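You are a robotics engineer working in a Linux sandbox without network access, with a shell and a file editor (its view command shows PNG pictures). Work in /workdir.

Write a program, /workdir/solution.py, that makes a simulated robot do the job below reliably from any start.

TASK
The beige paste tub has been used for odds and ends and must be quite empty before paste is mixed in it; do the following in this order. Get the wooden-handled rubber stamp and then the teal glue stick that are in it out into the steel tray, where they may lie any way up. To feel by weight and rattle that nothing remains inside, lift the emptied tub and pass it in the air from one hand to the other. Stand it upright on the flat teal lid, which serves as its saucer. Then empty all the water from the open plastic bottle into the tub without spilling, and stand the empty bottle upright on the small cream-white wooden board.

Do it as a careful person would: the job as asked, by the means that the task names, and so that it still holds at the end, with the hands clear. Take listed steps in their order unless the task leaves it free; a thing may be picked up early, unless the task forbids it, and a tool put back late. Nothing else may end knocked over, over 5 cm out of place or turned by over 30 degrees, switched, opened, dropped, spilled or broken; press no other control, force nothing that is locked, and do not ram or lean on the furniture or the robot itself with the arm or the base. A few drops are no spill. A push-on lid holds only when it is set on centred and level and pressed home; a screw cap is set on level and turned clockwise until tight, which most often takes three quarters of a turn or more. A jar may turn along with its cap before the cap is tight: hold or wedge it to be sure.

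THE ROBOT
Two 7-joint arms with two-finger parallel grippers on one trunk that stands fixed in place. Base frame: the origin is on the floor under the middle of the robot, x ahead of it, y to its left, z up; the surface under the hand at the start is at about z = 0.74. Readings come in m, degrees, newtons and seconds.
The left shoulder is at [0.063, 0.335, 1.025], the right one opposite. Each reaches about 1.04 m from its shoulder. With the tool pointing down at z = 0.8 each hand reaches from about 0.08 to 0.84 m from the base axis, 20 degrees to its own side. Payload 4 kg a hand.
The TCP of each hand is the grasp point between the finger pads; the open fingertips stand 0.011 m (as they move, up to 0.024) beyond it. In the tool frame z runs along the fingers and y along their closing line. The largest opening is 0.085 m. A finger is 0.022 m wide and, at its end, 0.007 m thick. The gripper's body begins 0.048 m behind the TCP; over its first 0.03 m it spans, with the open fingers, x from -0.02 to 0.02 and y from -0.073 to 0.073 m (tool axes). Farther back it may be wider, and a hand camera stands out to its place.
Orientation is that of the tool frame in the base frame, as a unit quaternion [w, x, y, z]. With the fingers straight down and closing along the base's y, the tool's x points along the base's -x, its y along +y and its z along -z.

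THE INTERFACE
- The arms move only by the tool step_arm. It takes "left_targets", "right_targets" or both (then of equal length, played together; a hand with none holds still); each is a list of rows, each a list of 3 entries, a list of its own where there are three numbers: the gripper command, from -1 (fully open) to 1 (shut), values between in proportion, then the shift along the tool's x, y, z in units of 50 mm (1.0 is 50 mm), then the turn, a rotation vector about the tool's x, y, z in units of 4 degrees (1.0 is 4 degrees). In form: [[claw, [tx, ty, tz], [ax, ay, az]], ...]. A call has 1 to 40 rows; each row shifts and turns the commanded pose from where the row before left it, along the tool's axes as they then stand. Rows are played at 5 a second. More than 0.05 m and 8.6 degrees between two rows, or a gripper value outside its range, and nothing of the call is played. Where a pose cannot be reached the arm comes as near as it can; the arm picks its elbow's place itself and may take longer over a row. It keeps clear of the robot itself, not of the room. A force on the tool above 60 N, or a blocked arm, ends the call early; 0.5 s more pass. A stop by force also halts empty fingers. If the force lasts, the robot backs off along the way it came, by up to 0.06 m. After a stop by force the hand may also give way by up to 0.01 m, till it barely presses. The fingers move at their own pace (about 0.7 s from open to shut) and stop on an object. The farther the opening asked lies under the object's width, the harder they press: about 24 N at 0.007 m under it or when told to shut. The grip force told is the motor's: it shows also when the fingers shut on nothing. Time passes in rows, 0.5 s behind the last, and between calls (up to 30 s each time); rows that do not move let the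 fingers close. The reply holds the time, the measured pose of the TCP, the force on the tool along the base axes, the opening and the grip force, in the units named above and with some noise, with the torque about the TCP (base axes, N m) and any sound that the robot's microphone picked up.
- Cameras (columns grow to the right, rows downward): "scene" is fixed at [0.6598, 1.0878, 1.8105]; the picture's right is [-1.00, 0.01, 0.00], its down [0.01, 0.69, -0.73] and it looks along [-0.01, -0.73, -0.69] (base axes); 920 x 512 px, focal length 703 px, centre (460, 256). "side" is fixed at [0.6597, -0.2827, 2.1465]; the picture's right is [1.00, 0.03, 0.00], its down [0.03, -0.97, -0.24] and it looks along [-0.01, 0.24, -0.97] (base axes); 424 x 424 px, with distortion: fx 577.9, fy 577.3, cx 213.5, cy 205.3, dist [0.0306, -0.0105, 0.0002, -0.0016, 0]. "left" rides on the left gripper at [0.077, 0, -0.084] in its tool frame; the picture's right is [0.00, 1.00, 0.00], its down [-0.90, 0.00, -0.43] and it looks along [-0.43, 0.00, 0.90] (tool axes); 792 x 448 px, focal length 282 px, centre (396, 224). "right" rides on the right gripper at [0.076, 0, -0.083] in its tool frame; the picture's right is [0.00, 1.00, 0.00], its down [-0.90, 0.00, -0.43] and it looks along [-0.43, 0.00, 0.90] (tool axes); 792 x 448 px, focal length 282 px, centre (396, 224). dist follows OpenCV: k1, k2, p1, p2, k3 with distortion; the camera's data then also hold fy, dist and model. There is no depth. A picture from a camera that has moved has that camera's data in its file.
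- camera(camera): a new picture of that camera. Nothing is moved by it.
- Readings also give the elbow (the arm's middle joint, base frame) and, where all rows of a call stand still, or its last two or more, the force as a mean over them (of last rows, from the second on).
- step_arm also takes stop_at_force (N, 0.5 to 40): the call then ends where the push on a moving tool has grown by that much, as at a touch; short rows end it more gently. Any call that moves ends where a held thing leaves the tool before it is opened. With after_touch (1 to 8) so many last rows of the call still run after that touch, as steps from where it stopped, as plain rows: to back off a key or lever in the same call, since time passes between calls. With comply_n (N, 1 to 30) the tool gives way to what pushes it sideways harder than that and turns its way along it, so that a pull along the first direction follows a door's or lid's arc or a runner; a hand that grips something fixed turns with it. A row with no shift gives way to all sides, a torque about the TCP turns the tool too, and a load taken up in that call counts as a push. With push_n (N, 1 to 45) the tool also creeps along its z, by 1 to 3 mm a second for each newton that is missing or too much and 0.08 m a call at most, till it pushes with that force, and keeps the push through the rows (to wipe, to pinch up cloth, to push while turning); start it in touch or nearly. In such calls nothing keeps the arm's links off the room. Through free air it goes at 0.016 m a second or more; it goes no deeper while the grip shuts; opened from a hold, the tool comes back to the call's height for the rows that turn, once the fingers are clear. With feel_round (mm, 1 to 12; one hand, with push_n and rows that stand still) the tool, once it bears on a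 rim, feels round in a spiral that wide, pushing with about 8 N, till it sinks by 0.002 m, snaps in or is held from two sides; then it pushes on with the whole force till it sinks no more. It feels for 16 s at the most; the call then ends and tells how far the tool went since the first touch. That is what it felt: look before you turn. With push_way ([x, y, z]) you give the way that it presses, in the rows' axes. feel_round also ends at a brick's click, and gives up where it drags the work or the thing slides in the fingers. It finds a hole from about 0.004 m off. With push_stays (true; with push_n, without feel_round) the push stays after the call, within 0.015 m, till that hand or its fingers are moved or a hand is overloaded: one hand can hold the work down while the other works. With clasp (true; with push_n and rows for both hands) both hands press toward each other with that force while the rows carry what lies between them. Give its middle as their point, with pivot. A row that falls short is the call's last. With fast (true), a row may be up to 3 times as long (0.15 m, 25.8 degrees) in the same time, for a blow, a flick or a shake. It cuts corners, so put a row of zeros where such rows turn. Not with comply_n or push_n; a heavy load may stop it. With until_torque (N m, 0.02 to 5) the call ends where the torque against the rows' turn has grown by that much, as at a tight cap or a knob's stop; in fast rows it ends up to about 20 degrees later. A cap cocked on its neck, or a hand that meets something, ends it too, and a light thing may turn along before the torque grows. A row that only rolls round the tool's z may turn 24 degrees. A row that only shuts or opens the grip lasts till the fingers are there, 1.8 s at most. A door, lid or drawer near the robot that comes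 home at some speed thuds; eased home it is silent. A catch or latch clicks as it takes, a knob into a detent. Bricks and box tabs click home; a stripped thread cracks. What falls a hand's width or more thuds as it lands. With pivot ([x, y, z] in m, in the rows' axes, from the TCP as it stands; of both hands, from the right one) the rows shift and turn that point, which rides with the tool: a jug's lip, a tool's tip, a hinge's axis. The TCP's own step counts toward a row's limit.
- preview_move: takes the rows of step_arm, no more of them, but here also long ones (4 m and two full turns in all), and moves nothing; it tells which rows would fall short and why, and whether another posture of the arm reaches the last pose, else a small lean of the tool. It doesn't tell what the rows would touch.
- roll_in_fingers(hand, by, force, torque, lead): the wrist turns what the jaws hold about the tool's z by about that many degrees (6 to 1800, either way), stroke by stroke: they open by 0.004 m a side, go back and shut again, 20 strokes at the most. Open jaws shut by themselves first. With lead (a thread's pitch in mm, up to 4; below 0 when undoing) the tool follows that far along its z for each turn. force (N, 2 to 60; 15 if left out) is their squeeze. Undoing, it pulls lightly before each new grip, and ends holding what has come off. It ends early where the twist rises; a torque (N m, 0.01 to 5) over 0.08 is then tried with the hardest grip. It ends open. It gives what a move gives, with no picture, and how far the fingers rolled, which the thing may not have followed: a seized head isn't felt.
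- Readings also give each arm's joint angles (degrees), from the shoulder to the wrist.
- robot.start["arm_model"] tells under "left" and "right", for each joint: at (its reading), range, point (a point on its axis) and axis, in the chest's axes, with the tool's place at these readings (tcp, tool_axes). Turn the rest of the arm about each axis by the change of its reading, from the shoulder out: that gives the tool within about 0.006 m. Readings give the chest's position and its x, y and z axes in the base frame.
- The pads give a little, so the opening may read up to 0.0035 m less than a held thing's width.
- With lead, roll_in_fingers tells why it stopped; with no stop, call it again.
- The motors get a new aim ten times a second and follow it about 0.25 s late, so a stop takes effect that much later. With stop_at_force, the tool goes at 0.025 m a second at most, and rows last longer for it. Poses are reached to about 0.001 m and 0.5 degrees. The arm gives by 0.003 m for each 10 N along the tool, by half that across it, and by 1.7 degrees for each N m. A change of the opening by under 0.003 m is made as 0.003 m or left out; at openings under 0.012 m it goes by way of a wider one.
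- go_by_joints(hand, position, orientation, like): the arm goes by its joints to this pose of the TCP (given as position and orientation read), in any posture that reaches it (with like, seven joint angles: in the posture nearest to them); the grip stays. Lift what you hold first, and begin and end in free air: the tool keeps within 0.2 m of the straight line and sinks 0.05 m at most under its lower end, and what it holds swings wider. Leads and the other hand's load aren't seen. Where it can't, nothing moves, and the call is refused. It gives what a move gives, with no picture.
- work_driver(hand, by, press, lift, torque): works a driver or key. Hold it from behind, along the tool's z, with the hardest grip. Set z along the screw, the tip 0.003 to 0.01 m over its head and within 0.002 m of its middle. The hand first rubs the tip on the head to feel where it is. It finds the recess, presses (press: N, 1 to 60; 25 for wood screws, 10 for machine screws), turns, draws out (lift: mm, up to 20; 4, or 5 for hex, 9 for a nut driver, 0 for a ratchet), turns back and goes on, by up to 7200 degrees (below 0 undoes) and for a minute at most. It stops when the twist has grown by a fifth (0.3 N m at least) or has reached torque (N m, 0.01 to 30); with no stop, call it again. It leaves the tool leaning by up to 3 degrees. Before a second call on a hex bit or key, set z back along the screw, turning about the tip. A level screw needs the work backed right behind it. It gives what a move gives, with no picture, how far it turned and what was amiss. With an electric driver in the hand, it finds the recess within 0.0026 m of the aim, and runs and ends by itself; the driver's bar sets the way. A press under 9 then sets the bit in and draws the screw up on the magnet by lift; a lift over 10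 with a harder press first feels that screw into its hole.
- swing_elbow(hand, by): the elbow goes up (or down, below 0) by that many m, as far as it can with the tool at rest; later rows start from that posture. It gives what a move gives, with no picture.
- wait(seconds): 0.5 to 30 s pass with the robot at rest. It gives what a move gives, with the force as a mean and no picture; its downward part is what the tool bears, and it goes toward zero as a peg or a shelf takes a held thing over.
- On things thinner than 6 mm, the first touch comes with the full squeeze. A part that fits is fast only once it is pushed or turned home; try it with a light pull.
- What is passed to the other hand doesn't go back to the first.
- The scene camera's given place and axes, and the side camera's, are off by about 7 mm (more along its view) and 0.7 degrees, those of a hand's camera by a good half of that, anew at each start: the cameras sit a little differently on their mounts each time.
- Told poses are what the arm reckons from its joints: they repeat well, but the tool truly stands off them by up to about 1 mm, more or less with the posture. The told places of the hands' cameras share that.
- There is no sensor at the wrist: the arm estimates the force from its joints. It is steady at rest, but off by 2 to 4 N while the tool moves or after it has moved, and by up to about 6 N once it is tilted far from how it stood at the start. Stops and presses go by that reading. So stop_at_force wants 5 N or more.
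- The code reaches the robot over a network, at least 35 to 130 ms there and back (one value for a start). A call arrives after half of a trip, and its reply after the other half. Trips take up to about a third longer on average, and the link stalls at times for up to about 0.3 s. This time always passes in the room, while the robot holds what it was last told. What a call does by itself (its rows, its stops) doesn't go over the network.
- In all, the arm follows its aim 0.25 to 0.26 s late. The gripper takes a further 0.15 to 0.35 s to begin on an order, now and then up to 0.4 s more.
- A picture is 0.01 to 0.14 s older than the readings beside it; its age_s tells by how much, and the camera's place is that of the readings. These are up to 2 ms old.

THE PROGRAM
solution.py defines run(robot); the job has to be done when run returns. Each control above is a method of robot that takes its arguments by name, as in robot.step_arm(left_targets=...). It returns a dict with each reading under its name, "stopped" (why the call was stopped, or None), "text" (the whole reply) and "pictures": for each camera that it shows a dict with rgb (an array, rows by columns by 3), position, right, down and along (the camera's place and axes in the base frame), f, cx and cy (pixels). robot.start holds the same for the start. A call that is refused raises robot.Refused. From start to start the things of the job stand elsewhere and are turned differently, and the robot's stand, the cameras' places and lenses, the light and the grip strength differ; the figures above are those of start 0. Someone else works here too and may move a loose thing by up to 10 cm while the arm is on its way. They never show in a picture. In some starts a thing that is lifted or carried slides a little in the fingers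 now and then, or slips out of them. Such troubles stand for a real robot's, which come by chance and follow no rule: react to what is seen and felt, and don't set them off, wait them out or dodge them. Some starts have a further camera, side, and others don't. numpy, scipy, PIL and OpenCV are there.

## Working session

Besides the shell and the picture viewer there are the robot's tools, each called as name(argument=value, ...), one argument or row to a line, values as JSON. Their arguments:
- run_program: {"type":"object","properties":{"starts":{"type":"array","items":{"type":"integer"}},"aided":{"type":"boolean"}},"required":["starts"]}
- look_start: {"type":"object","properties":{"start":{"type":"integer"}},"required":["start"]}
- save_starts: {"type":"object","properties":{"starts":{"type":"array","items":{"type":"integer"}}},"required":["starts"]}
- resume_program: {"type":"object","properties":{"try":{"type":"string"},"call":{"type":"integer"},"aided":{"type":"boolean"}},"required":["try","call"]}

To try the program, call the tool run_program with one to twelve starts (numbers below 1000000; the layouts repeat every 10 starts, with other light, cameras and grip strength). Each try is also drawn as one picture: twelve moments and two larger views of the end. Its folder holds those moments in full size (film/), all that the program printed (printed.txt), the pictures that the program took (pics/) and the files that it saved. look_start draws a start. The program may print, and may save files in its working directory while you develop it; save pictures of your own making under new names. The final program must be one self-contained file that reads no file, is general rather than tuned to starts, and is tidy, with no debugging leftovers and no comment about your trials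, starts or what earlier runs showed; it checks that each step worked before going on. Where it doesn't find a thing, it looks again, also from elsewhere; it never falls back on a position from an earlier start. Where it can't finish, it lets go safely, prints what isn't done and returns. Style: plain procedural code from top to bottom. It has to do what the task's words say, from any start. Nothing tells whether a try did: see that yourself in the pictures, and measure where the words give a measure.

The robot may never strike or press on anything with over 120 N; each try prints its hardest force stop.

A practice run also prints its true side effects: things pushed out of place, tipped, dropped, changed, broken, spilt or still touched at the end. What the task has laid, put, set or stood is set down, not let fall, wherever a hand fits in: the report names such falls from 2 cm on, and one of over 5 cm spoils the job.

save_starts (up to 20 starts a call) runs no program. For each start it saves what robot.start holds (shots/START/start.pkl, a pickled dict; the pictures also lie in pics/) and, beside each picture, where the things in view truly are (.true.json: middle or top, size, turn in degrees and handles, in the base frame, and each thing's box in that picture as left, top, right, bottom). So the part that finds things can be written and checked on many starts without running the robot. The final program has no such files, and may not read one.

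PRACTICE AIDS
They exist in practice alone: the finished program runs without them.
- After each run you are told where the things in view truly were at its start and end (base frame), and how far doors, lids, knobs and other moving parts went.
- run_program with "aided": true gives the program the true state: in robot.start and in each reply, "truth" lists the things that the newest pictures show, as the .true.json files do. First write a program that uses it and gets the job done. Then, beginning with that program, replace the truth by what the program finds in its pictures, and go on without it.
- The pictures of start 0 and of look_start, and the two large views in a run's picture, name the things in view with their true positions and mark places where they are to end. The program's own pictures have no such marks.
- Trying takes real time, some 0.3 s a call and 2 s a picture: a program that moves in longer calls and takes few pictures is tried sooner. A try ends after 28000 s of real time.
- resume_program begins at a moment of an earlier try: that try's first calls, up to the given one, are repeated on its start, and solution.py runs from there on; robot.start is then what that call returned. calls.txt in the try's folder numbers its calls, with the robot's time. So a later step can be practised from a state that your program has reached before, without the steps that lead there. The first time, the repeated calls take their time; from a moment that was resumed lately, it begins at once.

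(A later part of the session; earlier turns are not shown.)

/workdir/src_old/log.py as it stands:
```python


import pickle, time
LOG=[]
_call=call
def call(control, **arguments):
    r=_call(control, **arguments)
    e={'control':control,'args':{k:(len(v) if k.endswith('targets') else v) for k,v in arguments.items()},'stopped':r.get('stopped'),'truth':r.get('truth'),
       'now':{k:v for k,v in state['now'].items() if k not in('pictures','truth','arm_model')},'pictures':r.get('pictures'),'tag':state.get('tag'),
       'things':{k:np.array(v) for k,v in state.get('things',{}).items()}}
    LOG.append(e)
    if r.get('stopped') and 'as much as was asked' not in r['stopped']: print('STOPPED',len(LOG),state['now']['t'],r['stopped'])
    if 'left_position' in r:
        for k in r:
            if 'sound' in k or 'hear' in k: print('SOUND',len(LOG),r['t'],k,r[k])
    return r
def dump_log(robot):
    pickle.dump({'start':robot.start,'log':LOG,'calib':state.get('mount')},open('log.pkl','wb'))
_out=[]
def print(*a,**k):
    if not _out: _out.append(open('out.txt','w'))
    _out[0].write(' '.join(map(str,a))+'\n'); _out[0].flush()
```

```bash
cd /workdir && cat src/c_plan.py src/d_see.py src/d_zcal.py
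```

```text
# ---------------------------------------------------------------- planning

SAFE_HEIGHT = 1.07
WRIST = 0.31

# How far a row goes, in m and degrees, while a thing is carried.
PACES = {"bottle": (0.018, 4), "tub": (0.02, 6), "stamp": (0.02, 6), "glue": (0.02, 6)}

# Each thing as balls in its own frame, whose origin is the middle of its foot.
SHAPES = {
    "bottle": np.vstack([rod([0, 0, 0.026], [0, 0, 0.135], 0.033), rod([0, 0, 0.162], [0, 0, 0.163], 0.026),
                         rod([0, 0, 0.183], [0, 0, 0.2], 0.017)]),
    "glue": rod([0, 0, 0.01], [0, 0, GLUE_LENGTH - 0.01], 0.0135),
    "stamp": np.vstack([rod([0, 0, 0.03], [0, 0, KNOB_HEIGHT], KNOB_RADIUS),
                        rod([-0.018, 0, 0.012], [0.018, 0, 0.012], 0.019)]),
    "tub": np.array([[*(radius * heading(a) + height * UP), 0.014] for a in range(0, 360, 30) for radius, height
                     in ((0.013, 0.012), (0.034, 0.012), (0.038, 0.038), (0.041, 0.064))])}


def arm_balls(hand):
    links = link_balls(forward(hand, joints_of(hand)[None])[1])[0]
    return np.vstack([placed_balls(pose_of(hand), hand_balls(opening_of(hand))), links])


def thing_balls(skip):
    return np.vstack([placed_balls(pose, SHAPES[name]) for name, pose in state["things"].items()
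                      if name in SHAPES and name not in skip] + [[0, 0, 0, 0.1]])


def surroundings(hand, opening=None, skip=(), load=None, other=None, pinch=False):
    """What a moving hand has to keep clear of. A load is a thing's name and its pose in the tool frame."""
    load = load or state["held"].get(hand)
    skip = [*skip, load and load[0]]
    return {"hand": hand_balls(opening_of(hand) if opening is None else opening),
            "load": placed_balls(load[1], SHAPES[load[0]]) if load else np.zeros((0, 4)),
            "other": arm_balls(OTHER[hand]) if other is None else other,
            "solid": thing_balls(skip + ["tub"]), "pinch": pinch,
            "tub": None if "tub" in skip else state["things"].get("tub")}


def room_for(poses, links, around):
    """How much room a stack of tool poses has: 1 is ample, 0 is none."""
    own = placed_balls(poses, np.vstack([around["hand"], around["load"]]))
    balls = np.concatenate([own, links], 1)
    is_finger = np.arange(balls.shape[1]) < FINGER_BALLS
    is_load = np.zeros(balls.shape[1], bool)
    is_load[len(around["hand"]):own.shape[1]] = True
    gap = gaps(balls, around["solid"])
    if around["tub"] is not None:
        to_tub = tub_gaps(balls, around["tub"])
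        if around["pinch"]:
            to_tub[:, :PAD_BALLS] = 1
        gap = np.minimum(gap, to_tub)
    room = (gap + 0.003 * is_load) / np.where(is_finger | is_load, 0.006, 0.025)
    back = np.linalg.norm(balls[..., :3] - poses[:, None, :3, 3], axis=-1)
    clutter = np.where(is_finger, 0, np.where(is_load, -0.015, np.clip(0.3 * back, 0.02, 0.12)))
    height = balls[..., 2] - balls[..., 3] - TABLE - clutter
    room = np.minimum(room, height / np.where(is_finger | is_load, 0.003, 0.02))
    room = np.minimum(room, gaps(balls, around["other"]) / np.where(back < 0.2, 0.02, 0.04))
    room[:, :own.shape[1]] = np.minimum(room[:, :own.shape[1]], trunk_gaps(own) / 0.04)
    return np.minimum(room.min(1), 1)


def room_for_hand(poses, around):
    return room_for(poses, np.zeros((len(poses), 0, 4)), around)


def ease(hand, joints, around):
    """Like room_for, for whole postures: also counts joint limits, and an elbow that is low or behind the mast."""
    low, high = state["arm"][hand]["range"].T
    pose, points, _ = forward(hand, joints)
    limits = (np.minimum(joints - low, high - joints) - 2) / [20, 20, 20, 16, 22, 16, 22]
    x, y, z = points[:, 3].T
    elbow = np.minimum((z - 0.95) / 0.15, (np.hypot(x + 0.05, y) - 0.15) / 0.1)
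    return np.minimum.reduce([room_for(pose, link_balls(points), around), limits.min(1), elbow])


def follow(hand, joints, routes, around):
    """The least ease along each route from each posture, and the postures at the end."""
    joints, margin = np.array(joints, float), np.ones(len(joints))
    last = forward(hand, joints)[0]
    for goal in np.swapaxes(routes, 0, 1):
        alive = np.flatnonzero(margin > 0)
        for poses in between(last[alive], goal[alive], 0.03, 8) if len(alive) else []:
            live = margin[alive] > 0
            if not live.any():
                break
            now = alive[live]
            joints[now], miss = inverse(hand, poses[live], joints[now], 6)
            margin[now] = np.where(miss > 0.003, -1, np.minimum(margin[now], ease(hand, joints[now], around)))
        last = goal
    return margin, joints


def gate(hand, poses, height=SAFE_HEIGHT):
    """Poses high over the things and in easy reach, from which these can be come at."""
    poses = raised(poses, height)
    wrist = backed(poses, WRIST)[..., :3, 3] - state["arm"][hand]["points"][1]
    out = np.linalg.norm(wrist[..., :2], axis=-1)
    wanted = np.clip(out, np.sqrt(np.maximum(0.36 ** 2 - wrist[..., 2] ** 2, 0.04)),
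                     np.sqrt(np.maximum(0.68 ** 2 - wrist[..., 2] ** 2, 0.04)))
    return shifted(poses, unit(wrist * [1, 1, 0]) * (wanted - out)[..., None])


def strain(hand, poses, point):
    """How far beyond easy reach a point lies for a tool that slopes as in each of these poses."""
    way, slope = point - state["arm"][hand]["points"][1], np.arcsin(np.clip(-poses[:, 2, 2], -1, 1))
    return np.maximum(np.hypot(np.hypot(*way[:2]) - WRIST * np.cos(slope), way[2] + WRIST * np.sin(slope)) - 0.67, 0)


def lever(hand, joints):
    """How far out from the shoulder the weight of the arm and its load hangs."""
    pose, points, _ = forward(hand, joints[None])
    return np.linalg.norm((np.vstack([points[0, [3, 5]], pose[0, :3, 3]]) - points[0, 1])[:, :2], axis=1).mean()


def ways_to(hand, routes, around, by_joints=True):
    """All ways into these routes, as (score, route's index, lead-in, end posture), best first."""
    routes = np.asarray(routes)
    index = np.flatnonzero(room_for_hand(routes[:, -1], around) > 0)
    if not len(index):
        return []
    routes, now = routes[index], joints_of(hand)
    here = gate(hand, pose_of(hand))
    there = gate(hand, routes[:, 0])
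    lifted = np.tile(raised(pose_of(hand), min(here[2, 3], pose_of(hand)[2, 3] + 0.06)), (len(routes), 1, 1))
    ways = []
    for cost, lead in ((0, []), (0.06, [lifted, np.tile(here, (len(routes), 1, 1)), there])):
        whole = np.concatenate([np.stack(lead, 1), routes], 1) if lead else routes
        margin, ends = follow(hand, np.tile(now, (len(routes), 1)), whole, around)
        ways += [(margin[k] - cost - 0.0003 * np.abs(ends[k] - now).max(), index[k],
                  {"glide": whole[k, :len(lead) + 1]}, ends[k]) for k in np.flatnonzero(margin > 0)]
    if by_joints:
        cost = 0.6 if load_of(hand) else 0.2
        seeds, of = seed_postures(hand, there)
        margin, ends = follow(hand, seeds, routes[of], around)
        ways += [(margin[k] - cost - 0.0003 * np.abs(ends[k] - now).max(), index[of[k]],
                  {"joints": seeds[k], "glide": routes[of[k], :1]}, ends[k]) for k in np.flatnonzero(margin > 0)]
    return sorted(ways, key=lambda way: -way[0])


def best_ways(ways, liking):
    return sorted([(score + liking[k], k, lead, end) for score, k, lead, end in ways], key=lambda way: -way[0])


def change_posture(hand, joints):
    """Rise, then go by joints to a high posture, if that way is short and clear. Says whether it did."""
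    pose, around = pose_of(hand), surroundings(hand)
    for height in (SAFE_HEIGHT, 1.2):
        ends = np.array([joints_of(hand), joints])
        high = gate(hand, forward(hand, ends)[0], height)
        ends = inverse(hand, high, ends, 30)[0]
        poses, points, _ = forward(hand, np.linspace(*ends, 40))
        astray = apart(poses[:, None], np.linspace(*high, 40)).min(1).max()
        sunk = high[:, 2, 3].min() - poses[:, 2, 3].min()
        if astray > 0.18 or sunk > 0.04 or room_for(poses, link_balls(points), around).min() < 0.5:
            continue
        glide(hand, raised(pose, min(height, pose[2, 3] + 0.06)))
        go(hand, high[0])
        go_by_joints(hand, high[1], like=ends[1].tolist())
        go(hand, forward(hand, joints[None])[0])
        return True
    return False


def enter(hand, ways, what):
    """Take the best way that works, up to the first pose of its route. Returns the route's index."""
    for _, index, lead, _ in ways:
        if "joints" not in lead or change_posture(hand, lead["joints"]):
            go(hand, lead["glide"], *PACES.get(load_of(hand), (0.035, 8)))
            return index
    raise NoWay(f"the {hand} hand finds no way to {what}")


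def approach(hand, routes, liking, around, what):
    by_joints = load_of(hand) != "bottle" or state["poured"]
    return enter(hand, best_ways(ways_to(hand, routes, around, by_joints), liking), what)


def withdraw(hand):
    """Back an empty hand away from whatever is near it."""
    pose, around = pose_of(hand), surroundings(hand)
    routes = [[shifted(pose, 0.01 * UP * first), shifted(backed(pose, back), 0.01 * UP * then)]
              for back, first, then in ((0.08, 0, 0), (0.08, 2, 2), (0, 0, 8))]
    room = [room_for_hand(through(pose, route, 0.005, 5), around).mean() for route in routes]
    glide(hand, routes[np.argmax(room)], 0.015)


def places_of_rest(hand):
    side = 1 if hand == "left" else -1
    return np.array([tool([0.5, 0.47 * side, 1.1], yaw * side, pitch) for yaw in (-30, -60, -90) for pitch in (60, 40)])


def park(hand):
    """Bring an empty hand out of the way, high on its own side."""
    poses = places_of_rest(hand)
    if apart(pose_of(hand), poses[0]) > 0.01:
        approach(hand, poses[:, None], np.zeros(len(poses)), surroundings(hand), "its place of rest")


def park_empty_hands():
    """Park the empty hands. One that finds no way tries again after the other, and at last goes by its joints."""
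    empty = [hand for hand in HANDS if not load_of(hand)]
    for attempt, hand in itertools.product(range(2), empty):
        try:
            park(hand)
        except NoWay:
            if attempt:
                glide(hand, raised(pose_of(hand), 1.15))
                go_by_joints(hand, places_of_rest(hand)[0])


# ---------------------------------------------------------------- pictures

CAMERAS = HANDS + ("scene",)
PALM = rod([0.012, -0.055, -0.061], [0.012, 0.055, -0.061], 0.01)
SPHERE = unit([v for v in itertools.product((-1, 0, 1), repeat=3) if any(v)])


def view_of(camera, picture):
    """A picture with its camera's pose, and what the robot hides of it."""
    rgb = np.ascontiguousarray(picture["rgb"])
    lens = np.array([[picture["f"], 0, picture["cx"] - 0.5], [0, picture["f"], picture["cy"] - 0.5], [0, 0, 1.0]])
    if "dist" in picture:
        rgb = cv2.undistort(rgb, lens, np.array(picture["dist"], float))
    told = frame(np.column_stack([picture[k] for k in ("right", "down", "along")]), picture["position"])
    view = {"camera": camera, "rgb": rgb, "lens": lens, "told": told, "pose": told @ state["mount"][camera]}
    balls = np.vstack([arm_balls(hand)[:FINGER_BALLS if hand == camera else None] for hand in HANDS]
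                      + [placed_balls(pose_of(hand), PALM) for hand in HANDS])
    view["robot"] = depth_of(view, balls + [0, 0, 0, 0.002]) - 0.015
    view["free"] = (view["robot"] > 8).astype(np.float32)
    return view


def depth_of(view, balls):
    """For each pixel, how far off the nearest of these balls is."""
    distances = np.linalg.norm(balls[:, :3] - view["pose"][:3, 3], axis=1)
    outlines = pixels(view, balls[:, None, :3] + balls[:, None, 3:] * SPHERE)
    depth = np.full(view["rgb"].shape[:2], 9, np.float32)
    for k in np.argsort(-distances):
        if np.abs(outlines[k]).max() < 5000:
            cv2.fillConvexPoly(depth, cv2.convexHull(np.round(outlines[k]).astype(np.int32)), distances[k])
    return depth


def look(camera):
    return view_of(camera, call("camera", camera=camera)["pictures"][camera])


def look_all():
    return [look(camera) for camera in CAMERAS]


def pixels(view, points):
    """Where points appear in a view; far outside it for those behind the camera."""
    seen = local(view["pose"], points) @ view["lens"].T
    return np.where(seen[..., 2:] > 0.004, seen[..., :2] / np.maximum(seen[..., 2:], 0.004), -9999)


def rays(view, spots):
    return unit(np.concatenate([spots, np.ones_like(spots[..., :1])], -1)
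                @ np.linalg.inv(view["lens"]).T @ view["pose"][:3, :3].T)


def on_level(view, spots, height):
    """The points at this height that these pixels show."""
    eye, ray = view["pose"][:3, 3], rays(view, spots)
    return eye + ray * ((height - eye[2]) / np.minimum(ray[..., 2], -1e-3))[..., None]


def sample(image, spots):
    """The image's values at these places, zero outside of it."""
    spots = np.asarray(spots, np.float32)
    flat = spots.reshape(-1, 2)
    flat = np.vstack([flat, np.zeros((256 - len(flat) % 256, 2), np.float32)]).reshape(-1, 256, 2)
    values = cv2.remap(image, flat, None, cv2.INTER_LINEAR)
    return values.reshape((-1,) + image.shape[2:])[:spots.size // 2].reshape(spots.shape[:-1] + image.shape[2:])


def grid(middle, half, step, height):
    """Level points around a place; the first index goes with x."""
    x, y = (middle[k] + np.arange(-half[k], half[k] + step / 2, step) for k in (0, 1))
    return np.stack(np.broadcast_arrays(x[:, None], y[None], height), -1)


def table_pattern(view, points):
    """The table as seen from straight above, evened out in contrast, and where that is valid."""
    spots = pixels(view, points)
    grey = sample(np.log(view["rgb"].astype(np.float32).mean(2) + 20), spots)
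    ray = points - view["pose"][:3, 3]
    sharp = (ray ** 2).sum(-1) / np.abs(ray[..., 2]) < 0.005 * view["lens"][0, 0]
    valid = cv2.erode(((sample(view["free"], spots) > 0.99) & sharp).astype(np.uint8), np.ones((25, 25)))
    detail = cv2.GaussianBlur(grey, (0, 0), 1.0) - cv2.GaussianBlur(grey, (0, 0), 5)
    detail /= np.sqrt(cv2.GaussianBlur(detail ** 2, (0, 0), 5)) + 0.004
    return np.clip(128 + 45 * detail, 0, 255).astype(np.uint8), valid


def table_matches(views):
    """For pairs of views, the pixels that show the same spots of the table."""
    points = grid((0.65, 0), (0.45, 0.66), 0.002, TABLE)
    patterns = [table_pattern(view, points) for view in views]
    matches = []
    for a, b in itertools.combinations(range(len(views)), 2):
        (first, valid_a), (second, valid_b) = patterns[a], patterns[b]
        here = cv2.goodFeaturesToTrack(first, 300, 0.1, 12, mask=valid_a & valid_b, blockSize=11)
        if here is None:
            continue
        there, found, error = cv2.calcOpticalFlowPyrLK(first, second, here, None, winSize=(21, 21), maxLevel=2)
        good = (found[:, 0] > 0) & (error[:, 0] < 20) & (np.linalg.norm(there - here, axis=2)[:, 0] < 20)
        if good.any():
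            matches.append([(views[k], pixels(views[k], sample(points, spots[good, 0])))
                            for k, spots in ((a, here), (b, there))])
    return matches


def calibrate(views):
    """Find how the cameras truly sit on their mounts, from what several views show of the table."""
    spread = np.array([[0.004] * 3 + [0.007] * 3] * 2 + [[0.008] * 3 + [0.012] * 3])

    def mount(values):
        for camera, row in zip(CAMERAS, values.reshape(3, 6) * spread):
            state["mount"][camera] = frame(Rotation.from_rotvec(row[3:]).as_matrix(), row[:3])
        for view in views:
            view["pose"] = view["told"] @ state["mount"][view["camera"]]

    def misfit(values, matches, noise):
        mount(values)
        off = np.vstack([on_level(*a, TABLE) - on_level(*b, TABLE) for a, b in matches] + [np.zeros(3)])[:, :2] / noise
        length = np.maximum(np.linalg.norm(off, axis=1, keepdims=True), 1e-9)
        return np.concatenate([values, (off / length * np.sqrt(np.log1p(length ** 2))).ravel()])

    values = np.zeros(18)
    for noises in ((0.006, 0.002), (0.001, 0.0006)):
        matches = table_matches(views)
        for noise in noises:
            values = least_squares(misfit, values, args=(matches, noise), max_nfev=30).x
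        mount(values)
```

```bash
cd /workdir && cat src/e_fit.py
```

```text
# ---------------------------------------------------------------- fitting outlines to pictures

# Each colour as ranges of log(red / green), log(blue / green) and log(green), less the table's.
COLOURS = {"teal": ((-2.0, -0.62), (0.2, 0.72), (-1.5, 3)),
           "beige": ((-0.47, -0.17), (0.1, 0.41), (-1.5, 0.9)),
           "steel": ((-0.42, -0.14), (0.13, 0.45), (-1.2, 0.45)),
           "cream": ((-0.48, -0.24), (0.22, 0.43), (0.3, 3)),
           "wood": ((-0.19, 0.14), (-0.25, 0.17), (-1.3, 3)),
           "lit wood": ((-0.2, -0.04), (-0.1, 0.17), (-0.1, 3)),
           "yellow": ((-0.4, -0.05), (-3.0, -0.06), (-0.3, 3)),
           "label": ((-1.0, -0.22), (0.22, 2.0), (-1.0, 3))}

# Wood stands out from the table only where it is lit.
SHADES = {"wood": ("wood", "lit wood")}


def solid(colour, rings, closed=True):
    """A convex body, or just its wall, given by rings of points from the foot up: its colour and its edges.

    Each edge is its middle, its direction, the normals of the faces on its two sides and the way out."""
    ahead = np.roll(rings, -1, 1)
    middles, sides = (rings + ahead) / 2, ahead - rings
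    walls = unit(np.cross(sides[:-1] + sides[1:], np.diff(middles, axis=0)))
    top = np.broadcast_to(UP, walls[:1].shape)
    faces = np.concatenate([-top * closed, walls, top * closed])
    out = faces[:-1] + faces[1:]
    if not closed:
        out[0], out[-1] = -UP, UP
    before = np.roll(walls, 1, 1)
    level = np.stack([middles, sides, faces[:-1], faces[1:], out], -2)
    upright = np.stack([(rings[1:] + rings[:-1]) / 2, np.diff(rings, axis=0), before, walls, before + walls], -2)
    edges = np.concatenate([level.reshape(-1, 5, 3), upright.reshape(-1, 5, 3)])
    return colour, edges[angle_between(edges[:, 2], edges[:, 3]) > 0.5]


def lathed(colour, radii, heights, facets, closed=True):
    radii, heights = np.broadcast_arrays(radii, heights)
    circle = heading(np.arange(facets) * 360 / facets)
    return solid(colour, radii[:, None, None] * circle + heights[:, None, None] * UP, closed)


def slab(colour, size, heights):
    corners = np.array([[1, 1, 0], [-1, 1, 0], [-1, -1, 0], [1, -1, 0]]) * [size[0] / 2, size[1] / 2, 0]
    ring = np.vstack([np.linspace(corners[k - 1], corners[k], 14 if k % 2 else 8, endpoint=False) for k in range(4)])
    return solid(colour, ring + np.array(heights)[:, None, None] * UP)


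def ball(colour, radius, height):
    arc = np.radians(np.linspace(-80, 80, 9))
    return lathed(colour, radius * np.cos(arc), height + radius * np.sin(arc), 16)


OUTLINES = {
    "tub": [lathed("beige", np.linspace(TUB_FOOT, TUB_RIM, 5), np.linspace(0, TUB_HEIGHT, 5), 48)],
    "lid": [lathed("teal", LID_RADIUS, [0, 0.01], 40)],
    "board": [slab("cream", BOARD_SIZE, [0.8 * BOARD_HEIGHT, BOARD_HEIGHT])],
    "tray": [slab("steel", TRAY_SIZE, [0, TRAY_HEIGHT])],
    "bottle": [lathed("label", BOTTLE_RADIUS, np.linspace(0.062, 0.1105, 4), 24, False),
               lathed("yellow", 0.0157, [0.197, 0.2017], 24, False)],
    "stamp": [lathed("wood", [0.0075, 0.0107, 0.0137, 0.0155, KNOB_RADIUS, 0.0145, 0.0105, 0.003],
                     [0.036, 0.044, 0.052, 0.058, 0.063, 0.069, 0.074, 0.078], 16),
              slab("wood", STAMP_SIZE, [0.004, 0.018])],
    "glue": [lathed("teal", [GLUE_RADIUS] * 5 + [0.009], [*np.linspace(0.0595, 0.094, 5), GLUE_LENGTH], 18),
             lathed("label", GLUE_RADIUS, np.linspace(0.002, 0.0595, 6), 18, False)],
    "stamp head": [ball("wood", KNOB_RADIUS, 0)],
    "glue head": [ball("teal", 0.015, 0)]}

OBLONG = ("board", "tray")

# For the small things: how high on its axis the head is, and the colour that gives it away.
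HEADS = {"stamp": (KNOB_HEIGHT, "lit wood"), "glue": (0.079, "teal")}

# For the tub and the bottle on their sides: the axis's tilt, and the radius at and the height of the coloured part.
LYING = {"tub": (84.3, 0.0495, 0.0375), "bottle": (90, BOTTLE_RADIUS, 0.086)}


def note_table_colour(view):
    spots = pixels(view, grid((0.65, 0), (0.25, 0.35), 0.01, TABLE))
    colours = sample(view["rgb"], spots)[sample(view["free"], spots) > 0.99].astype(float)
    brown = (colours[:, 0] > 1.2 * colours[:, 1]) & (colours[:, 1] > 1.15 * colours[:, 2])
    state["table colour"][view["camera"]] = np.log(np.median(colours[brown], 0) + 3).astype(np.float32)


def tones(view):
    """The picture in logarithms, less the table's colour."""
    if "tones" not in view:
        smooth = cv2.GaussianBlur(view["rgb"].astype(np.float32), (0, 0), 0.6)
        view["tones"] = np.log(smooth + 3) - state["table colour"][view["camera"]]
    return view["tones"]


def coloured(view, colour):
    """How well each pixel fits a colour, from 0 to 1."""
    if colour not in view:
        red, green, blue = np.moveaxis(tones(view), -1, 0)
        ranges = zip((red - green, blue - green, green), COLOURS[colour], (0.08, 0.08, 0.2))
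        view[colour] = np.prod([np.clip(0.5 + np.minimum(value - low, high - value) / soft, 0, 1)
                                for value, (low, high), soft in ranges], 0)
    return view[colour]


def layers(view, name):
    """The tones, and as a fourth layer how far each pixel sees before something other than this thing."""
    if view.get("layers for") != name:
        clear = np.minimum(view["robot"], depth_of(view, thing_balls([name]) * [1, 1, 1, 0.85]) + 0.01)
        clear[[0, -1]] = clear[:, [0, -1]] = 0
        view["layers for"], view["layers"] = name, np.dstack([tones(view), cv2.erode(clear, np.ones((3, 3)))])
    return view["layers"]


def share_of(views, colour, points):
    """How much of this colour the views show at these points; the last but one index is pooled."""
    shown, seen = 0, 0.5
    for view in views:
        both = sample(np.dstack([coloured(view, colour) * view["free"], view["free"]]), pixels(view, points))
        shown, seen = shown + both[..., 0].sum(-1), seen + both[..., 1].sum(-1)
    return shown / seen


def agreement(view, name, poses, reach):
    """For each pose: the shares of a thing's outline that a view bears out, and that it shows at all."""
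    to_camera = np.linalg.inv(view["pose"]) @ poses
    eyes = -np.einsum("bji,bj->bi", to_camera[:, :3, :3], to_camera[:, :3, 3])
    projection = (view["lens"] @ to_camera[:, :3]).astype(np.float32)
    shares = np.zeros((2, len(poses)))
    for colour, edges in OUTLINES[name]:
        middle, along, one, two, outward = np.moveaxis(edges, 1, 0)
        front, back = (eyes @ normal.T > (middle * normal).sum(1) for normal in (one, two))
        pose, edge = np.nonzero((front != back) | (front & ((one * two).sum(1) < 0.6)))
        ray = middle[edge] - eyes[pose]
        distance = np.linalg.norm(ray, axis=1)
        across = np.cross(along[edge], ray)
        length = np.linalg.norm(across, axis=1) + 1e-12
        out = np.maximum(reach, 1.3 * distance / view["lens"][0, 0])[:, None]
        across *= (np.sign((across * outward[edge]).sum(1)) / length)[:, None]
        centre = np.einsum("nij,nj->ni", projection[pose, :, :3], middle[edge]) + projection[pose, :, 3]
        aside = np.einsum("nij,nj->ni", projection[pose, :, :3], across)
        probes = np.stack([centre - aside * np.minimum(out, 0.002 if colour == "yellow" else 1), centre + aside * out])
        spots = np.where(probes[..., 2:] > 0.01, probes[..., :2] / np.maximum(probes[..., 2:], 0.01), -9)
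        values = sample(layers(view, name.split()[0]), spots)
        contrast = np.tanh(np.linalg.norm(values[0, :, :3] - values[1, :, :3], axis=1) / 0.5)
        crease = front[pose, edge] & back[pose, edge]
        shades = [sample(coloured(view, shade), spots) for shade in SHADES.get(colour, [colour])]
        fit = np.max([np.where(crease, np.maximum(inner, outer) * contrast, inner * (1 - outer + contrast) / 2)
                      for inner, outer in shades], 0)
        weight = np.where(crease, 0.5, 1) * length / distance
        seen = weight * (values[:, :, 3].min(0) > distance)
        whole = np.bincount(pose, weight, len(poses)) + 1e-9
        shares += [np.bincount(pose, value, len(poses)) / whole for value in (seen * fit, seen)]
    return shares / len(OUTLINES[name])


def weighed(views, name, poses, reach):
    """The agreement of several views, each counting by how finely it shows the thing."""
    grains = [np.linalg.norm(poses[0, :3, 3] + 0.05 * UP - view["pose"][:3, 3]) / view["lens"][0, 0] for view in views]
    return np.array([agreement(view, name, poses, reach) * min(1, max(reach, 0.001) / grain) ** 2
                     for view, grain in zip(views, grains)])


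def support(views, name, poses, reach=0.0015, doubt=0.3):
    """How strongly the views speak for each pose; what is hidden speaks neither for nor against."""
    parts = np.array_split(np.asarray(poses), len(poses) // 1000 + 1)
    return np.concatenate([[1, -doubt] @ weighed(views, name, part, reach).sum(0) for part in parts])


def match(views, name, pose):
    """How well the views bear out a pose, from 0 to 1."""
    fit, seen = weighed(views, name, pose[None], 0.0015).sum(0)[:, 0]
    return fit / (seen + 0.06)


def fit_pose(views, name, pose, spread, pivot=None, tries=2):
    """The pose near this one that the views bear out best.

    The spread is how far to search, in m and degrees along and about the pivot's axes."""
    pivot = frame(np.eye(3), middle_of(name, pose)) if pivot is None else pivot
    spread = np.array(spread, float)
    random = np.random.default_rng(0)
    results = []
    for wide in np.linspace(1, 0.5, tries):
        mean, cover = np.zeros(6), wide ** 2 * np.eye(6)
        for reach in np.geomspace(np.clip(wide * spread[:3].max() / 2, 0.002, 0.008), 0.0006, 9):
            values = random.multivariate_normal(mean, cover, 35 * np.count_nonzero(spread) + 30) * (spread > 0)
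            changes = np.tile(np.eye(4), (len(values), 1, 1))
            changes[:, :3, 3] = values[:, :3] * spread[:3]
            changes[:, :3, :3] = Rotation.from_rotvec(values[:, 3:] * spread[3:], degrees=True).as_matrix()
            poses = pivot @ changes @ np.linalg.inv(pivot) @ pose
            scores = support(views, name, poses, reach) - 0.003 * (values ** 2).sum(1)
            best = np.argsort(-scores)[:len(values) // 8]
            mean, cover = values[best].mean(0), 0.2 * cover + 0.8 * np.cov(values[best].T)
        results.append((scores[best[0]], poses[best[0]]))
    return max(results, key=lambda result: result[0])[1]


def middle_of(name, pose):
    """The head of a small thing, the middle of the foot of any other."""
    return place(pose, UP * HEADS.get(name, [0])[0])


def peaks(poses, scores, distance):
    """The three best poses that lie some way apart."""
    for _ in range(3):
        best = poses[np.argmax(scores)]
        scores = np.where(apart(poses, best) < distance, -9, scores)
        yield best


def level_at(points):
    """The height of what a thing would stand on at these places."""
    level = np.full(np.shape(points)[:-1], TABLE)
    for name, size, height in (("lid", (0.09, 0.09), LID_HEIGHT), ("board", BOARD_SIZE, BOARD_HEIGHT),
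                               ("tray", TRAY_SIZE, TRAY_FLOOR)):
        if name in state["things"]:
            on = (2 * np.abs(local(state["things"][name], points)[..., :2]) < size).all(-1)
            level = np.where(on, TABLE + height, level)
    return level


def search_standing(views, name, middle, half):
    """Likely poses of a thing that stands upright somewhere in a patch."""
    oblong = name in OBLONG
    step = 0.014 if oblong else 0.006 if name == "bottle" else 0.008
    feet = grid(middle, half, step, TABLE).reshape(-1, 3)
    if name in SHAPES:
        feet[:, 2] = level_at(feet)
    colour, edges = OUTLINES[name][0]
    share = share_of(views, colour, feet[:, None] + edges[::len(edges) // 12, 0] * [0.6, 0.6, 1])
    feet = feet[share >= min(0.35, 0.6 * share.max())]
    poses = np.concatenate([shifted(np.tile(frame(turn(UP, yaw), 0), (len(feet), 1, 1)), feet)
                            for yaw in range(0, 180, 6 if oblong else 180)])
    return [fit_pose(views, name, pose, [step, step, 0, 0, 0, 4 * oblong], tries=1)
            for pose in peaks(poses, support(views, name, poses, 0.6 * step), 3 * step)]


def search_leaning(views, name, middle, half):
    """Likely poses of a thing that stands askew, as on the edge of something flat."""
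    return [fit_pose(views, name, pose, [0.008, 0.008, 0.006, 10, 10, 0], shifted(pose, 0.04 * UP))
            for pose in search_standing(views, name, middle, half)]


def search_lying(views, name, middle, half):
    """Likely poses of the tub or the bottle, were it to lie on its side: coarsely in a patch, then more finely."""
    slope, radius, along = LYING[name]

    def poses_in(middle, half, step):
        centres = grid(middle, half, step, TABLE + radius).reshape(-1, 3)
        share = share_of(views, OUTLINES[name][0][0], centres[:, None] + 0.015 * SPHERE)
        turns = [frame(turn(UP, yaw) @ turn([0, 1, 0], slope), 0) for yaw in np.arange(0, 360, 1000 * step)]
        return np.concatenate([shifted(backed(np.array(turns), along), centre)
                               for centre in centres[share >= min(0.25, share.max())]])

    found, poses = [], poses_in(middle, half, 0.012)
    for peak in peaks(poses, support(views, name, poses, 0.007, 0.08), 0.18):
        near = poses_in(place(peak, along * UP), (0.045, 0.045), 0.005)
        pose = near[np.argmax(support(views, name, near, 0.003))]
        pivot = frame(np.eye(3), place(pose, along * UP))
        found.append(fit_pose(views, name, pose, [0.005, 0.005, 0.004, 0, 0, 4], pivot))
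    return found


def search_loose(views, name, middle, half):
    """Likely poses of a small thing that may lie any way up: first its head is sought, then its turn."""
    height, colour = HEADS[name]
    levels = [grid(middle, half, 0.004, z).reshape(-1, 3) for z in TABLE + np.arange(0.012, 0.115, 0.005)]
    share = np.concatenate([share_of(views, colour, level[:, None]) for level in levels])
    heads = np.concatenate(levels)[np.argsort(-share)[:6000]]
    heads = shifted(np.tile(np.eye(4), (len(heads), 1, 1)), heads)
    turns = np.tile(np.eye(4), (4000, 1, 1))
    turns[:, :3, :3] = Rotation.random(len(turns), 0).as_matrix()
    found = []
    for head in peaks(heads, support(views, name + " head", heads, 0.004), 0.02):
        poses = backed(head @ turns, height)
        balls = placed_balls(poses, SHAPES[name])
        lowest = (balls[..., 2] - 0.7 * balls[..., 3]).min(1)
        poses = poses[np.argsort(np.abs(lowest - TABLE - 0.012))[:1200]]
        pose = poses[np.argmax(support(views, name, poses, 0.004) + 0.05 * poses[:, 2, 2])]
        found.append(fit_pose(views, name, pose, [0.003, 0.003, 0.004, 8, 8, 8]))
    return found


def stood_up(views, name, pose, wedged):
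    """The best upright pose of a small thing near this one, on the floor under it unless it may be wedged."""
    height, head = HEADS[name][0], middle_of(name, pose)
    if not wedged:
        eye = min((view["pose"][:3, 3] for view in views), key=lambda eye: np.linalg.norm(eye - head))
        head = eye + (head - eye) * (max(level_at(head), TABLE + 0.003) + height - eye[2]) / (head[2] - eye[2])
    poses = np.array([backed(frame(turn(UP, yaw), head), height) for yaw in range(0, 180, 10)])
    pose = poses[np.argmax(support(views, name, poses, 0.003))]
    return fit_pose(views, name, pose, [0.003, 0.003, 0.004 * wedged, 0, 0, 6])
```

```bash
cd /workdir && cat src/f_find.py; cat ed.py; cat sm.sh
```

```text
# ---------------------------------------------------------------- keeping track of the things

THINGS = ("lid", "tray", "board", "tub", "bottle", "glue", "stamp")
AREA = (0.65, 0), (0.45, 0.6)
EYE = np.array([0.077, 0, -0.084])
GAZE = unit([-0.225, 0, 0.974])

# For the tub and the bottle: the play in the fingers, in m and degrees along and about the tool's axes.
SLIDES = {"tub": np.array([0.0025, 0.001, 0.0025, 2, 4, 2]), "bottle": np.array([0.002, 0.0015, 0.002, 1, 2, 1])}

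# The bottle's poses in the tool frame, were it to slide or to swing far between the pads, or be caught by the neck.
BODY_GRIPS = np.linalg.inv([backed(tool(height * UP, 0, pitch), back) for height in np.arange(0.085, 0.165, 0.003)
                            for pitch in range(-16, 57, 3) for back in np.arange(-0.024, 0.013, 0.004)])
NECK_GRIPS = np.linalg.inv([backed(tool(height * UP, 0, pitch, roll), back) for height in np.arange(0.16, 0.212, 0.005)
                            for pitch in range(-25, 70, 3) for roll in range(-16, 17, 4)
                            for back in np.arange(-0.035, 0.02, 0.007)])


def where(name):
    if name in state["lost"]:
        raise Trouble(f"the {name} is not to be seen")
    return state["things"][name]


def stands(name):
    return not holder_of(name) and tilt_of(where(name)) < 5


def lies_in(name, vessel):
    """Whether a small thing is in the tub or in the tray."""
    if holder_of(name) or name not in state["things"]:
        return False
    points = local(state["things"][vessel], place(state["things"][name], np.outer([0.04, 0, HEADS[name][0]], UP)))
    if vessel == "tub":
        return np.hypot(*points[0, :2]) < TUB_RIM and 0 < points[0, 2] < TUB_HEIGHT + 0.02
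    return (2 * np.abs(points[:, :2]) < TRAY_SIZE).all() and points[0, 2] < 0.06


def best_pose(views, name, poses):
    """The likeliest of some poses; a thing stands upright unless the views speak clearly against it."""
    if name in HEADS:
        wedged = not any(lies_in(small, "tray") for small in HEADS)
        poses = poses + [stood_up(views, name, pose, wedged) for pose in poses if tilt_of(pose) < 45]
    scores = support(views, name, poses) + 0.02 * (np.arange(len(poses)) == 0)
    doubt = 0.4 * np.abs(scores) if name in HEADS else 0.2 * np.abs(scores) + 0.06
    return poses[np.argmax(scores - doubt * [tilt_of(pose) > 0.01 for pose in poses])]


def refit(views, name, known):
    """The best pose of a thing close to where it was last known."""
    if name in HEADS:
        return fit_pose(views, name, known, [0.003, 0.003, 0.003, 5, 5, 5])
    if name in LYING and tilt_of(known) > 45:
        middle = frame(np.eye(3), place(known, LYING[name][2] * UP))
        return fit_pose(views, name, known, [0.004, 0.004, 0.002, 0, 0, 3], middle)
    if name in LYING:
        known = frame(np.eye(3), [*known[:2, 3], level_at(known[:3, 3])])
    return fit_pose(views, name, known, [0.004, 0.004, 0, 0, 0, 2 * (name in OBLONG)])


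def plausible(name, pose):
    """Whether a thing can be there: within the work area, not afloat, and not a look-alike that was always there."""
    middle = place(pose, 0.04 * UP)
    if (np.abs(middle[:2] - AREA[0]) > AREA[1]).any():
        return False
    if name in HEADS and "tub" in state["things"] and np.hypot(*local(state["things"]["tub"], middle)[:2]) > TUB_RIM:
        balls = placed_balls(pose, SHAPES[name])
        if (balls[:, 2] - balls[:, 3]).min() > level_at(middle) + 0.015:
            return False
    if name not in state["came from"] or apart(pose, state["first poses"][name]) < 0.04:
        return True
    return match(state["first views"], name, pose) < 0.2


def find(name, views, anywhere=False):
    """Update a thing's pose from these views. Says whether they show it."""
    things = state["things"]
    known = things.get(name, things.get("tub") if name in HEADS else None)
    far = 0.2 if name in state["came from"] else 0.14
    patches = [] if known is None else [(known[:2, 3], (far, far))]
    patches += [AREA] if anywhere or known is None else []
    searches = [(search_loose if name in HEADS else search_standing, 0.6)]
    if name in LYING and name in state["came from"]:
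        searches += [(search, 0.6 if name == "tub" else 0.42) for search in (search_leaning, search_lying)]
    best = [] if known is None else [best_pose(views, name, [refit(views, name, known)])]
    for patch, (search, enough) in itertools.product(patches, searches):
        if not best or match(views, name, best[0]) < enough:
            best += [pose for pose in search(views, name, *patch) if plausible(name, pose)]
            best = best and [best_pose(views, name, best)]
    if not best:
        return False
    pose = best[0]
    unmoved = known is not None and apart(pose, known) < 0.015
    if match(views, name, pose) < (0.3 if unmoved or (name == "bottle" and not state["came from"]) else 0.38):
        return False
    if name in OBLONG and known is not None and pose[:3, 0] @ known[:3, 0] < 0:
        pose = pose @ frame(turn(UP, 180), 0)
    if name in ("tub", "tray") and known is not None:
        for inside in [small for small in HEADS if lies_in(small, name)]:
            things[inside] = pose @ np.linalg.inv(known) @ things[inside]
    things[name] = pose
    state["lost"].discard(name)
    return True


def spot(*names):
    """Find things afresh from where the hands are."""
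    views = look_all()
    for name in names:
        if not find(name, views):
            raise Trouble(f"the {name} is not to be seen where it was")
    return views


def check_hold(hand, views):
    """See how the tub or the bottle sits in the fingers, and believe a clearly better fit. Says whether it shows."""
    name, pivot = load_of(hand), pose_of(hand)
    pose, spread = state["things"][name], SLIDES[name] * (2 if by_the_neck(hand) else 1)
    if name == "bottle":
        turned_over = frame(turn(UP, 180 * (pivot[:3, 0] @ pose[:3, 2] < 0)), 0)
        poses = pivot @ turned_over @ (NECK_GRIPS if by_the_neck(hand) else BODY_GRIPS)
        scores = support(views, name, poses, 0.003) - 0.005 * angle_between(poses[:, :3, 2], pose[:3, 2])
        far = [fit_pose(views, name, peak, spread, pivot, 1) for peak in peaks(poses, scores, 0.012)]
    else:
        far = [fit_pose(views, name, pose, 3.5 * spread, pivot)]
    poses = np.array([pose, fit_pose(views, name, pose, spread, pivot)] + far)
    scores = support(views, name, poses)
    scores[:2] += np.abs(scores[:2]) * [0.25, 0.15]
    pose = poses[np.argmax(scores - 0.005 * angle_between(poses[:, :3, 2], pose[:3, 2]))]
    if match(views, name, pose) < 0.25:
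        return False
    state["held"][hand] = name, np.linalg.inv(pivot) @ pose
    state["things"][name] = pose
    return True


def confirm_hold(hand, views):
    if not check_hold(hand, views):
        raise Trouble(f"the {load_of(hand)} is not to be seen in the {hand} hand")


def in_sight(eyes, points, balls):
    """For each eye, the share of the points that none of the balls hides."""
    ray, to = points - eyes[:, None], balls[:, :3] - eyes[:, None]
    along = np.clip(ray @ np.swapaxes(to, 1, 2) / (ray ** 2).sum(-1, keepdims=True), 0, 1)
    off = np.linalg.norm(to[:, None] - along[..., None] * ray[:, :, None], axis=-1)
    return (off > balls[:, 3]).all(-1).mean(-1)


def swept(hand, route):
    """An arm and its load, as balls, all along a route."""
    around, joints, balls = surroundings(hand), joints_of(hand)[None], [arm_balls(hand)]
    for pose in through(pose_of(hand), route, 0.04, 20):
        joints = inverse(hand, pose[None], joints, 10)[0]
        balls += [placed_balls(pose, np.vstack([around["hand"][FINGER_BALLS:], around["load"]])),
                  link_balls(forward(hand, joints)[1])[0]]
    return np.vstack(balls)


def watch(hand, points, side, skip, route=None):
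    """Give an empty hand's camera a clear view of these points, best along the line given as side.

    It keeps off the route that the other hand is going to take. Says whether it found such a place."""
    poses = np.array([tool(0, yaw, pitch) for yaw in range(-180, 180, 15) for pitch in (10, 25, 45, 65)])
    poses = np.concatenate([shifted(poses, points.mean(0) - place(poses, EYE + GAZE * far)) for far in (0.32, 0.4)])
    eyes = place(poses, EYE)
    liking = 1.5 * in_sight(eyes, points, np.vstack([arm_balls(OTHER[hand]), thing_balls(skip)]))
    liking += 0.6 * np.abs(unit(eyes - points.mean(0)) @ side) - 2 * np.linalg.norm(eyes - points.mean(0), axis=1)
    around = surroundings(hand, other=None if route is None else swept(OTHER[hand], route))
    try:
        approach(hand, poses[:, None], liking, around, "a view")
    except NoWay:
        return False
    return True


def look_for(names, views):
    """Find these things, and look from other places for those that do not show: the bottle also from the side."""
    missing = [name for name in names if not find(name, views)]
    free = [hand for hand in HANDS if not load_of(hand)]
    places = {name: state["things"][name][:3, 3] for name in missing if name in state["things"]}
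    sights = [(places["bottle"] + 0.08 * UP, unit(places["bottle"] * [1, 1, 0]))] if "bottle" in places else []
    sights += [(middle, UP) for middle in places.values()]
    further = [(np.array([x, y, TABLE]), UP) for x in (0.75, 0.45) for y in (-0.25, 0.2)]
    for k, (middle, side) in enumerate(sights + further):
        hand = free[0 if middle[1] > 0 else -1]
        if missing and watch(hand, middle + 0.03 * UP + 0.03 * SPHERE, side, missing):
            views = views + [look(hand)]
            park(hand)
            missing = [name for name in missing if not find(name, views, anywhere=k >= len(sights) - 1)]
    state["lost"].update(missing)


def bareness(views, points):
    """How little there is to see on a level surface at these points, as minus the contrast."""
    cross = np.array([[1, 0, 0], [-1, 0, 0], [0, 1, 0], [0, -1, 0]]) * 0.002
    contrast, seen = 0, 0.01
    for view in views:
        spots = pixels(view, points[..., None, :] + cross)
        free = sample(view["free"], spots).min(-1)
        contrast, seen = contrast + free * np.ptp(sample(tones(view), spots)[..., 1], axis=-1), seen + free
    return -contrast / seen


def survey():
    """Look the table over, true up the cameras, find the things and note the tray's bare spots."""
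    views = [view_of(camera, state["now"]["pictures"][camera]) for camera in CAMERAS]
    for view in views:
        note_table_colour(view)
    state["asked"] = {hand: 0.0 for hand in HANDS}
    for x, z, yaw, pitch in ((0.42, 1.1, 90, 90), (0.51, 1.09, 10, 50)):
        for hand, side in zip(HANDS, (1, -1)):
            go(hand, tool([x, 0.21 * side, z], -yaw * side, pitch), 0.04, 8)
        views += [look(hand) for hand in HANDS]
    calibrate(views)
    look_for(THINGS, views)
    state["first views"], state["first poses"] = views, {name: where(name) for name in THINGS}
    spots = grid((0, 0), (0.07, 0.02), 0.01, TRAY_FLOOR).reshape(-1, 3)
    patch = np.concatenate([radius * heading(np.arange(0, 360, 10)) for radius in np.arange(0, 0.037, 0.004)])
    bare = bareness(views, place(where("tray"), spots)[:, None] + patch)
    state["tray spots"] = spots, 6 * bare.mean(1) + np.percentile(bare, 3, axis=1) - 3 * np.abs(spots[:, 1])
import sys
def sub(f,a,b):
    p='/workdir/src/'+f; s=open(p).read()
    assert s.count(a)==1,(f,s.count(a),a[:70])
    open(p,'w').write(s.replace(a,b))
def cut(f,a,b,new):
    """replace from marker a up to (not including) marker b"""
    p='/workdir/src/'+f; s=open(p).read()
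    assert s.count(a)==1,(f,s.count(a),a[:70])
    i=s.index(a); j=s.index(b,i+1) if b else len(s)
    open(p,'w').write(s[:i]+new+s[j:])
#!/bin/bash
python3 summ.py "$@" | sed -E 's/[0-9]+:touch -?[0-4]\.[0-9]\/2;? ?//g' | cut -c1-460
for p in "$@"; do grep -H "enter .* the bottle" runs/$p*/out.txt | sed -E 's/runs.([0-9]+)_start([0-9]+).* (left|right) the bottle .* (s[-0-9.]+) (.) .*(dq[0-9]+)/\2 \3 \4 \6/' | tr '\n' ';'; done
```

```bash
cd /workdir && cat src/log.py && ls runs | tail -8 && ls runs/033_start170* && head -30 runs/033_start170*/calls.txt && ls runs/033_start170*/pics | head -30
```

```text
import copy, pickle, time, sys, traceback
np.set_printoptions(precision=4, suppress=True, linewidth=200)
LOG=[]; _out=[]; _print=print
def note(*a):
    if not _out: _out.append(open('out.txt','w'))
    _out[0].write(f"[{len(LOG)} t{state['now']['t']:.0f} c{time.process_time():.0f}] "+' '.join(map(str,a))+'\n'); _out[0].flush()
def print(*a,**k):
    note(*a)
    if not str(a[0]).startswith('Done'): _print(len(LOG),*[str(x)[:150] for x in a])
class Rec:
    def __init__(s,r): s.r=r; s.start=r.start; s.Refused=r.Refused
    def __getattr__(s,control):
        def f(**arguments):
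            if 'HOOK' in globals(): HOOK(s.r,control,arguments)
            try: r=getattr(s.r,control)(**arguments)
            except s.r.Refused as e: print('REFUSED',control,e); raise
            now=r if 'left_position' in r else state['now']
            LOG.append({'control':control,'args':{k:(len(v) if k.endswith('targets') else v) for k,v in arguments.items()},'stopped':r.get('stopped'),'truth':r.get('truth'),
               'now':{k:v for k,v in now.items() if k not in('pictures','truth','arm_model')},'pictures':r.get('pictures') if control=='camera' else None,
               'things':{k:np.array(v) for k,v in state['things'].items()},'held':dict(state['held']),'extra':{k:copy.deepcopy(state.get(k)) for k in ('asked','came from','taker','wet','poured','tray spots','lost')},'stack':[x.name for x in traceback.extract_stack()][-9:-2]})
            if r.get('stopped') and 'as much as was asked' not in r['stopped']: print('STOPPED',r['stopped'])
            for l in r.get('text','').split('\n'):
                if 'sound' in l.lower() or 'heard' in l.lower(): note('SOUND',l[:150])
            return r
        return f
NAMES={'tub':'paste tub','lid':'tub lid','bottle':'water bottle','board':'primed board','tray':'steel tray','glue':'glue stick','stamp':'rubber stamp'}
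def _err(name):
    p=state['things'].get(name)
    if p is None: return ''
    s=f"{middle_of(name,p).round(3).tolist()} {tilt_of(p):.0f}d"
    for e in LOG[:-4:-1]:
        for t in e['truth'] or []:
            if t['name']==NAMES[name] and 'centre' in t and name!='tray':
                d=middle_of(name,p)-t['handles'][0] if name=='stamp' else place(p,UP*t['size'][2]/2)-t['centre']
                return s+f" ERR {(d*1000).round().astype(int).tolist()} true tilt {t.get('tilt')}"
    return s
_find=find
def find(name,views,anywhere=False):
    ok=_find(name,views,anywhere); note('  find',name,ok,_err(name),f"q{match(views,name,state['things'][name]):.2f}" if name in state['things'] else ''); return ok
_hold=check_hold
def check_hold(hand,views):
    name=load_of(hand); a=state['things'][name]; qa=match(views,name,a)
    try: return _hold(hand,views)
    finally:
        b=state['things'][name]; c=UP*(0.1 if name=='bottle' else 0.04)
        note('  hold',name,_err(name),f"q{qa:.2f}->{match(views,name,b):.2f} by {np.linalg.norm(place(a,c)-place(b,c))*1000:.0f}mm {angle_between(a[:3,2],b[:3,2]):.0f}d")
_enter=enter
def enter(hand,ways,what):
    try: k=_enter(hand,ways,what)
    except Trouble: note('  enter FAILED',hand,what,len(ways)); raise
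    w=[w for w in ways if w[1]==k][0]; p=pose_of(hand)
    note('  enter',hand,what,f"n{len(ways)} k{k} s{w[0]:.2f}",'J' if 'joints' in w[2] else len(w[2]['glide']),p[:3,3].round(2).tolist(),f"y{bearing(p[:3,2]):.0f} p{90-angle_between(p[:3,2],-UP):.0f} dq{np.abs(joints_of(hand)-w[3]).max():.0f}"); return k
_touch=touch_down
def touch_down(hand,expected):
    n=len(LOG)
    try: _touch(hand,expected)
    finally: note('  touch',hand,f"{(pose_of(hand)[2,3]-expected[2,3])*1000:.1f}mm calls {len(LOG)-n}")
_take=take
def take(hand,name,route):
    try: _take(hand,name,route)
    finally: note('  take',hand,name,opening_of(hand),state['now'][hand+'_wrist_force'])
_run=run
def run(robot):
    try: _run(Rec(robot))
    except Exception: _print(traceback.format_exc()[-900:])
    finally: pickle.dump({'start':robot.start,'log':LOG,'calib':state.get('mount'),'colour':state.get('table colour')},open('log.pkl','wb'))
032_start169
032_start174
033_start170
033_start171
033_start172
033_start173
033_start175
033_start176
calls.txt
film
film.png
log.pkl
out.txt
pics
printed.txt
solution.py
1 3.0 s step_arm
2 6.0 s step_arm
3 6.1 s camera
4 6.2 s camera
5 9.3 s step_arm
6 12.4 s step_arm
7 12.5 s camera
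8 12.6 s camera
9 43.7 s step_arm
10 45.6 s step_arm
11 49.0 s step_arm
12 49.1 s camera
13 49.2 s camera
14 49.3 s camera
15 51.1 s step_arm
16 53.7 s step_arm
17 55.0 s step_arm
18 59.4 s step_arm
19 59.5 s camera
20 59.6 s camera
21 59.7 s camera
22 69.8 s step_arm
23 71.5 s step_arm
24 72.6 s wait
25 74.0 s step_arm
26 75.1 s wait
27 77.7 s step_arm
28 79.9 s step_arm
29 83.7 s step_arm
30 86.9 s wait
000_left.json
000_left.png
000_right.json
000_right.png
000_scene.json
000_scene.png
000_side.json
000_side.png
004_left.json
004_left.png
005_right.json
005_right.png
009_left.json
009_left.png
010_right.json
010_right.png
016_left.json
016_left.png
017_right.json
017_right.png
018_scene.json
018_scene.png
024_left.json
024_left.png
025_right.json
025_right.png
026_scene.json
026_scene.png
041_left.json
041_left.png
```

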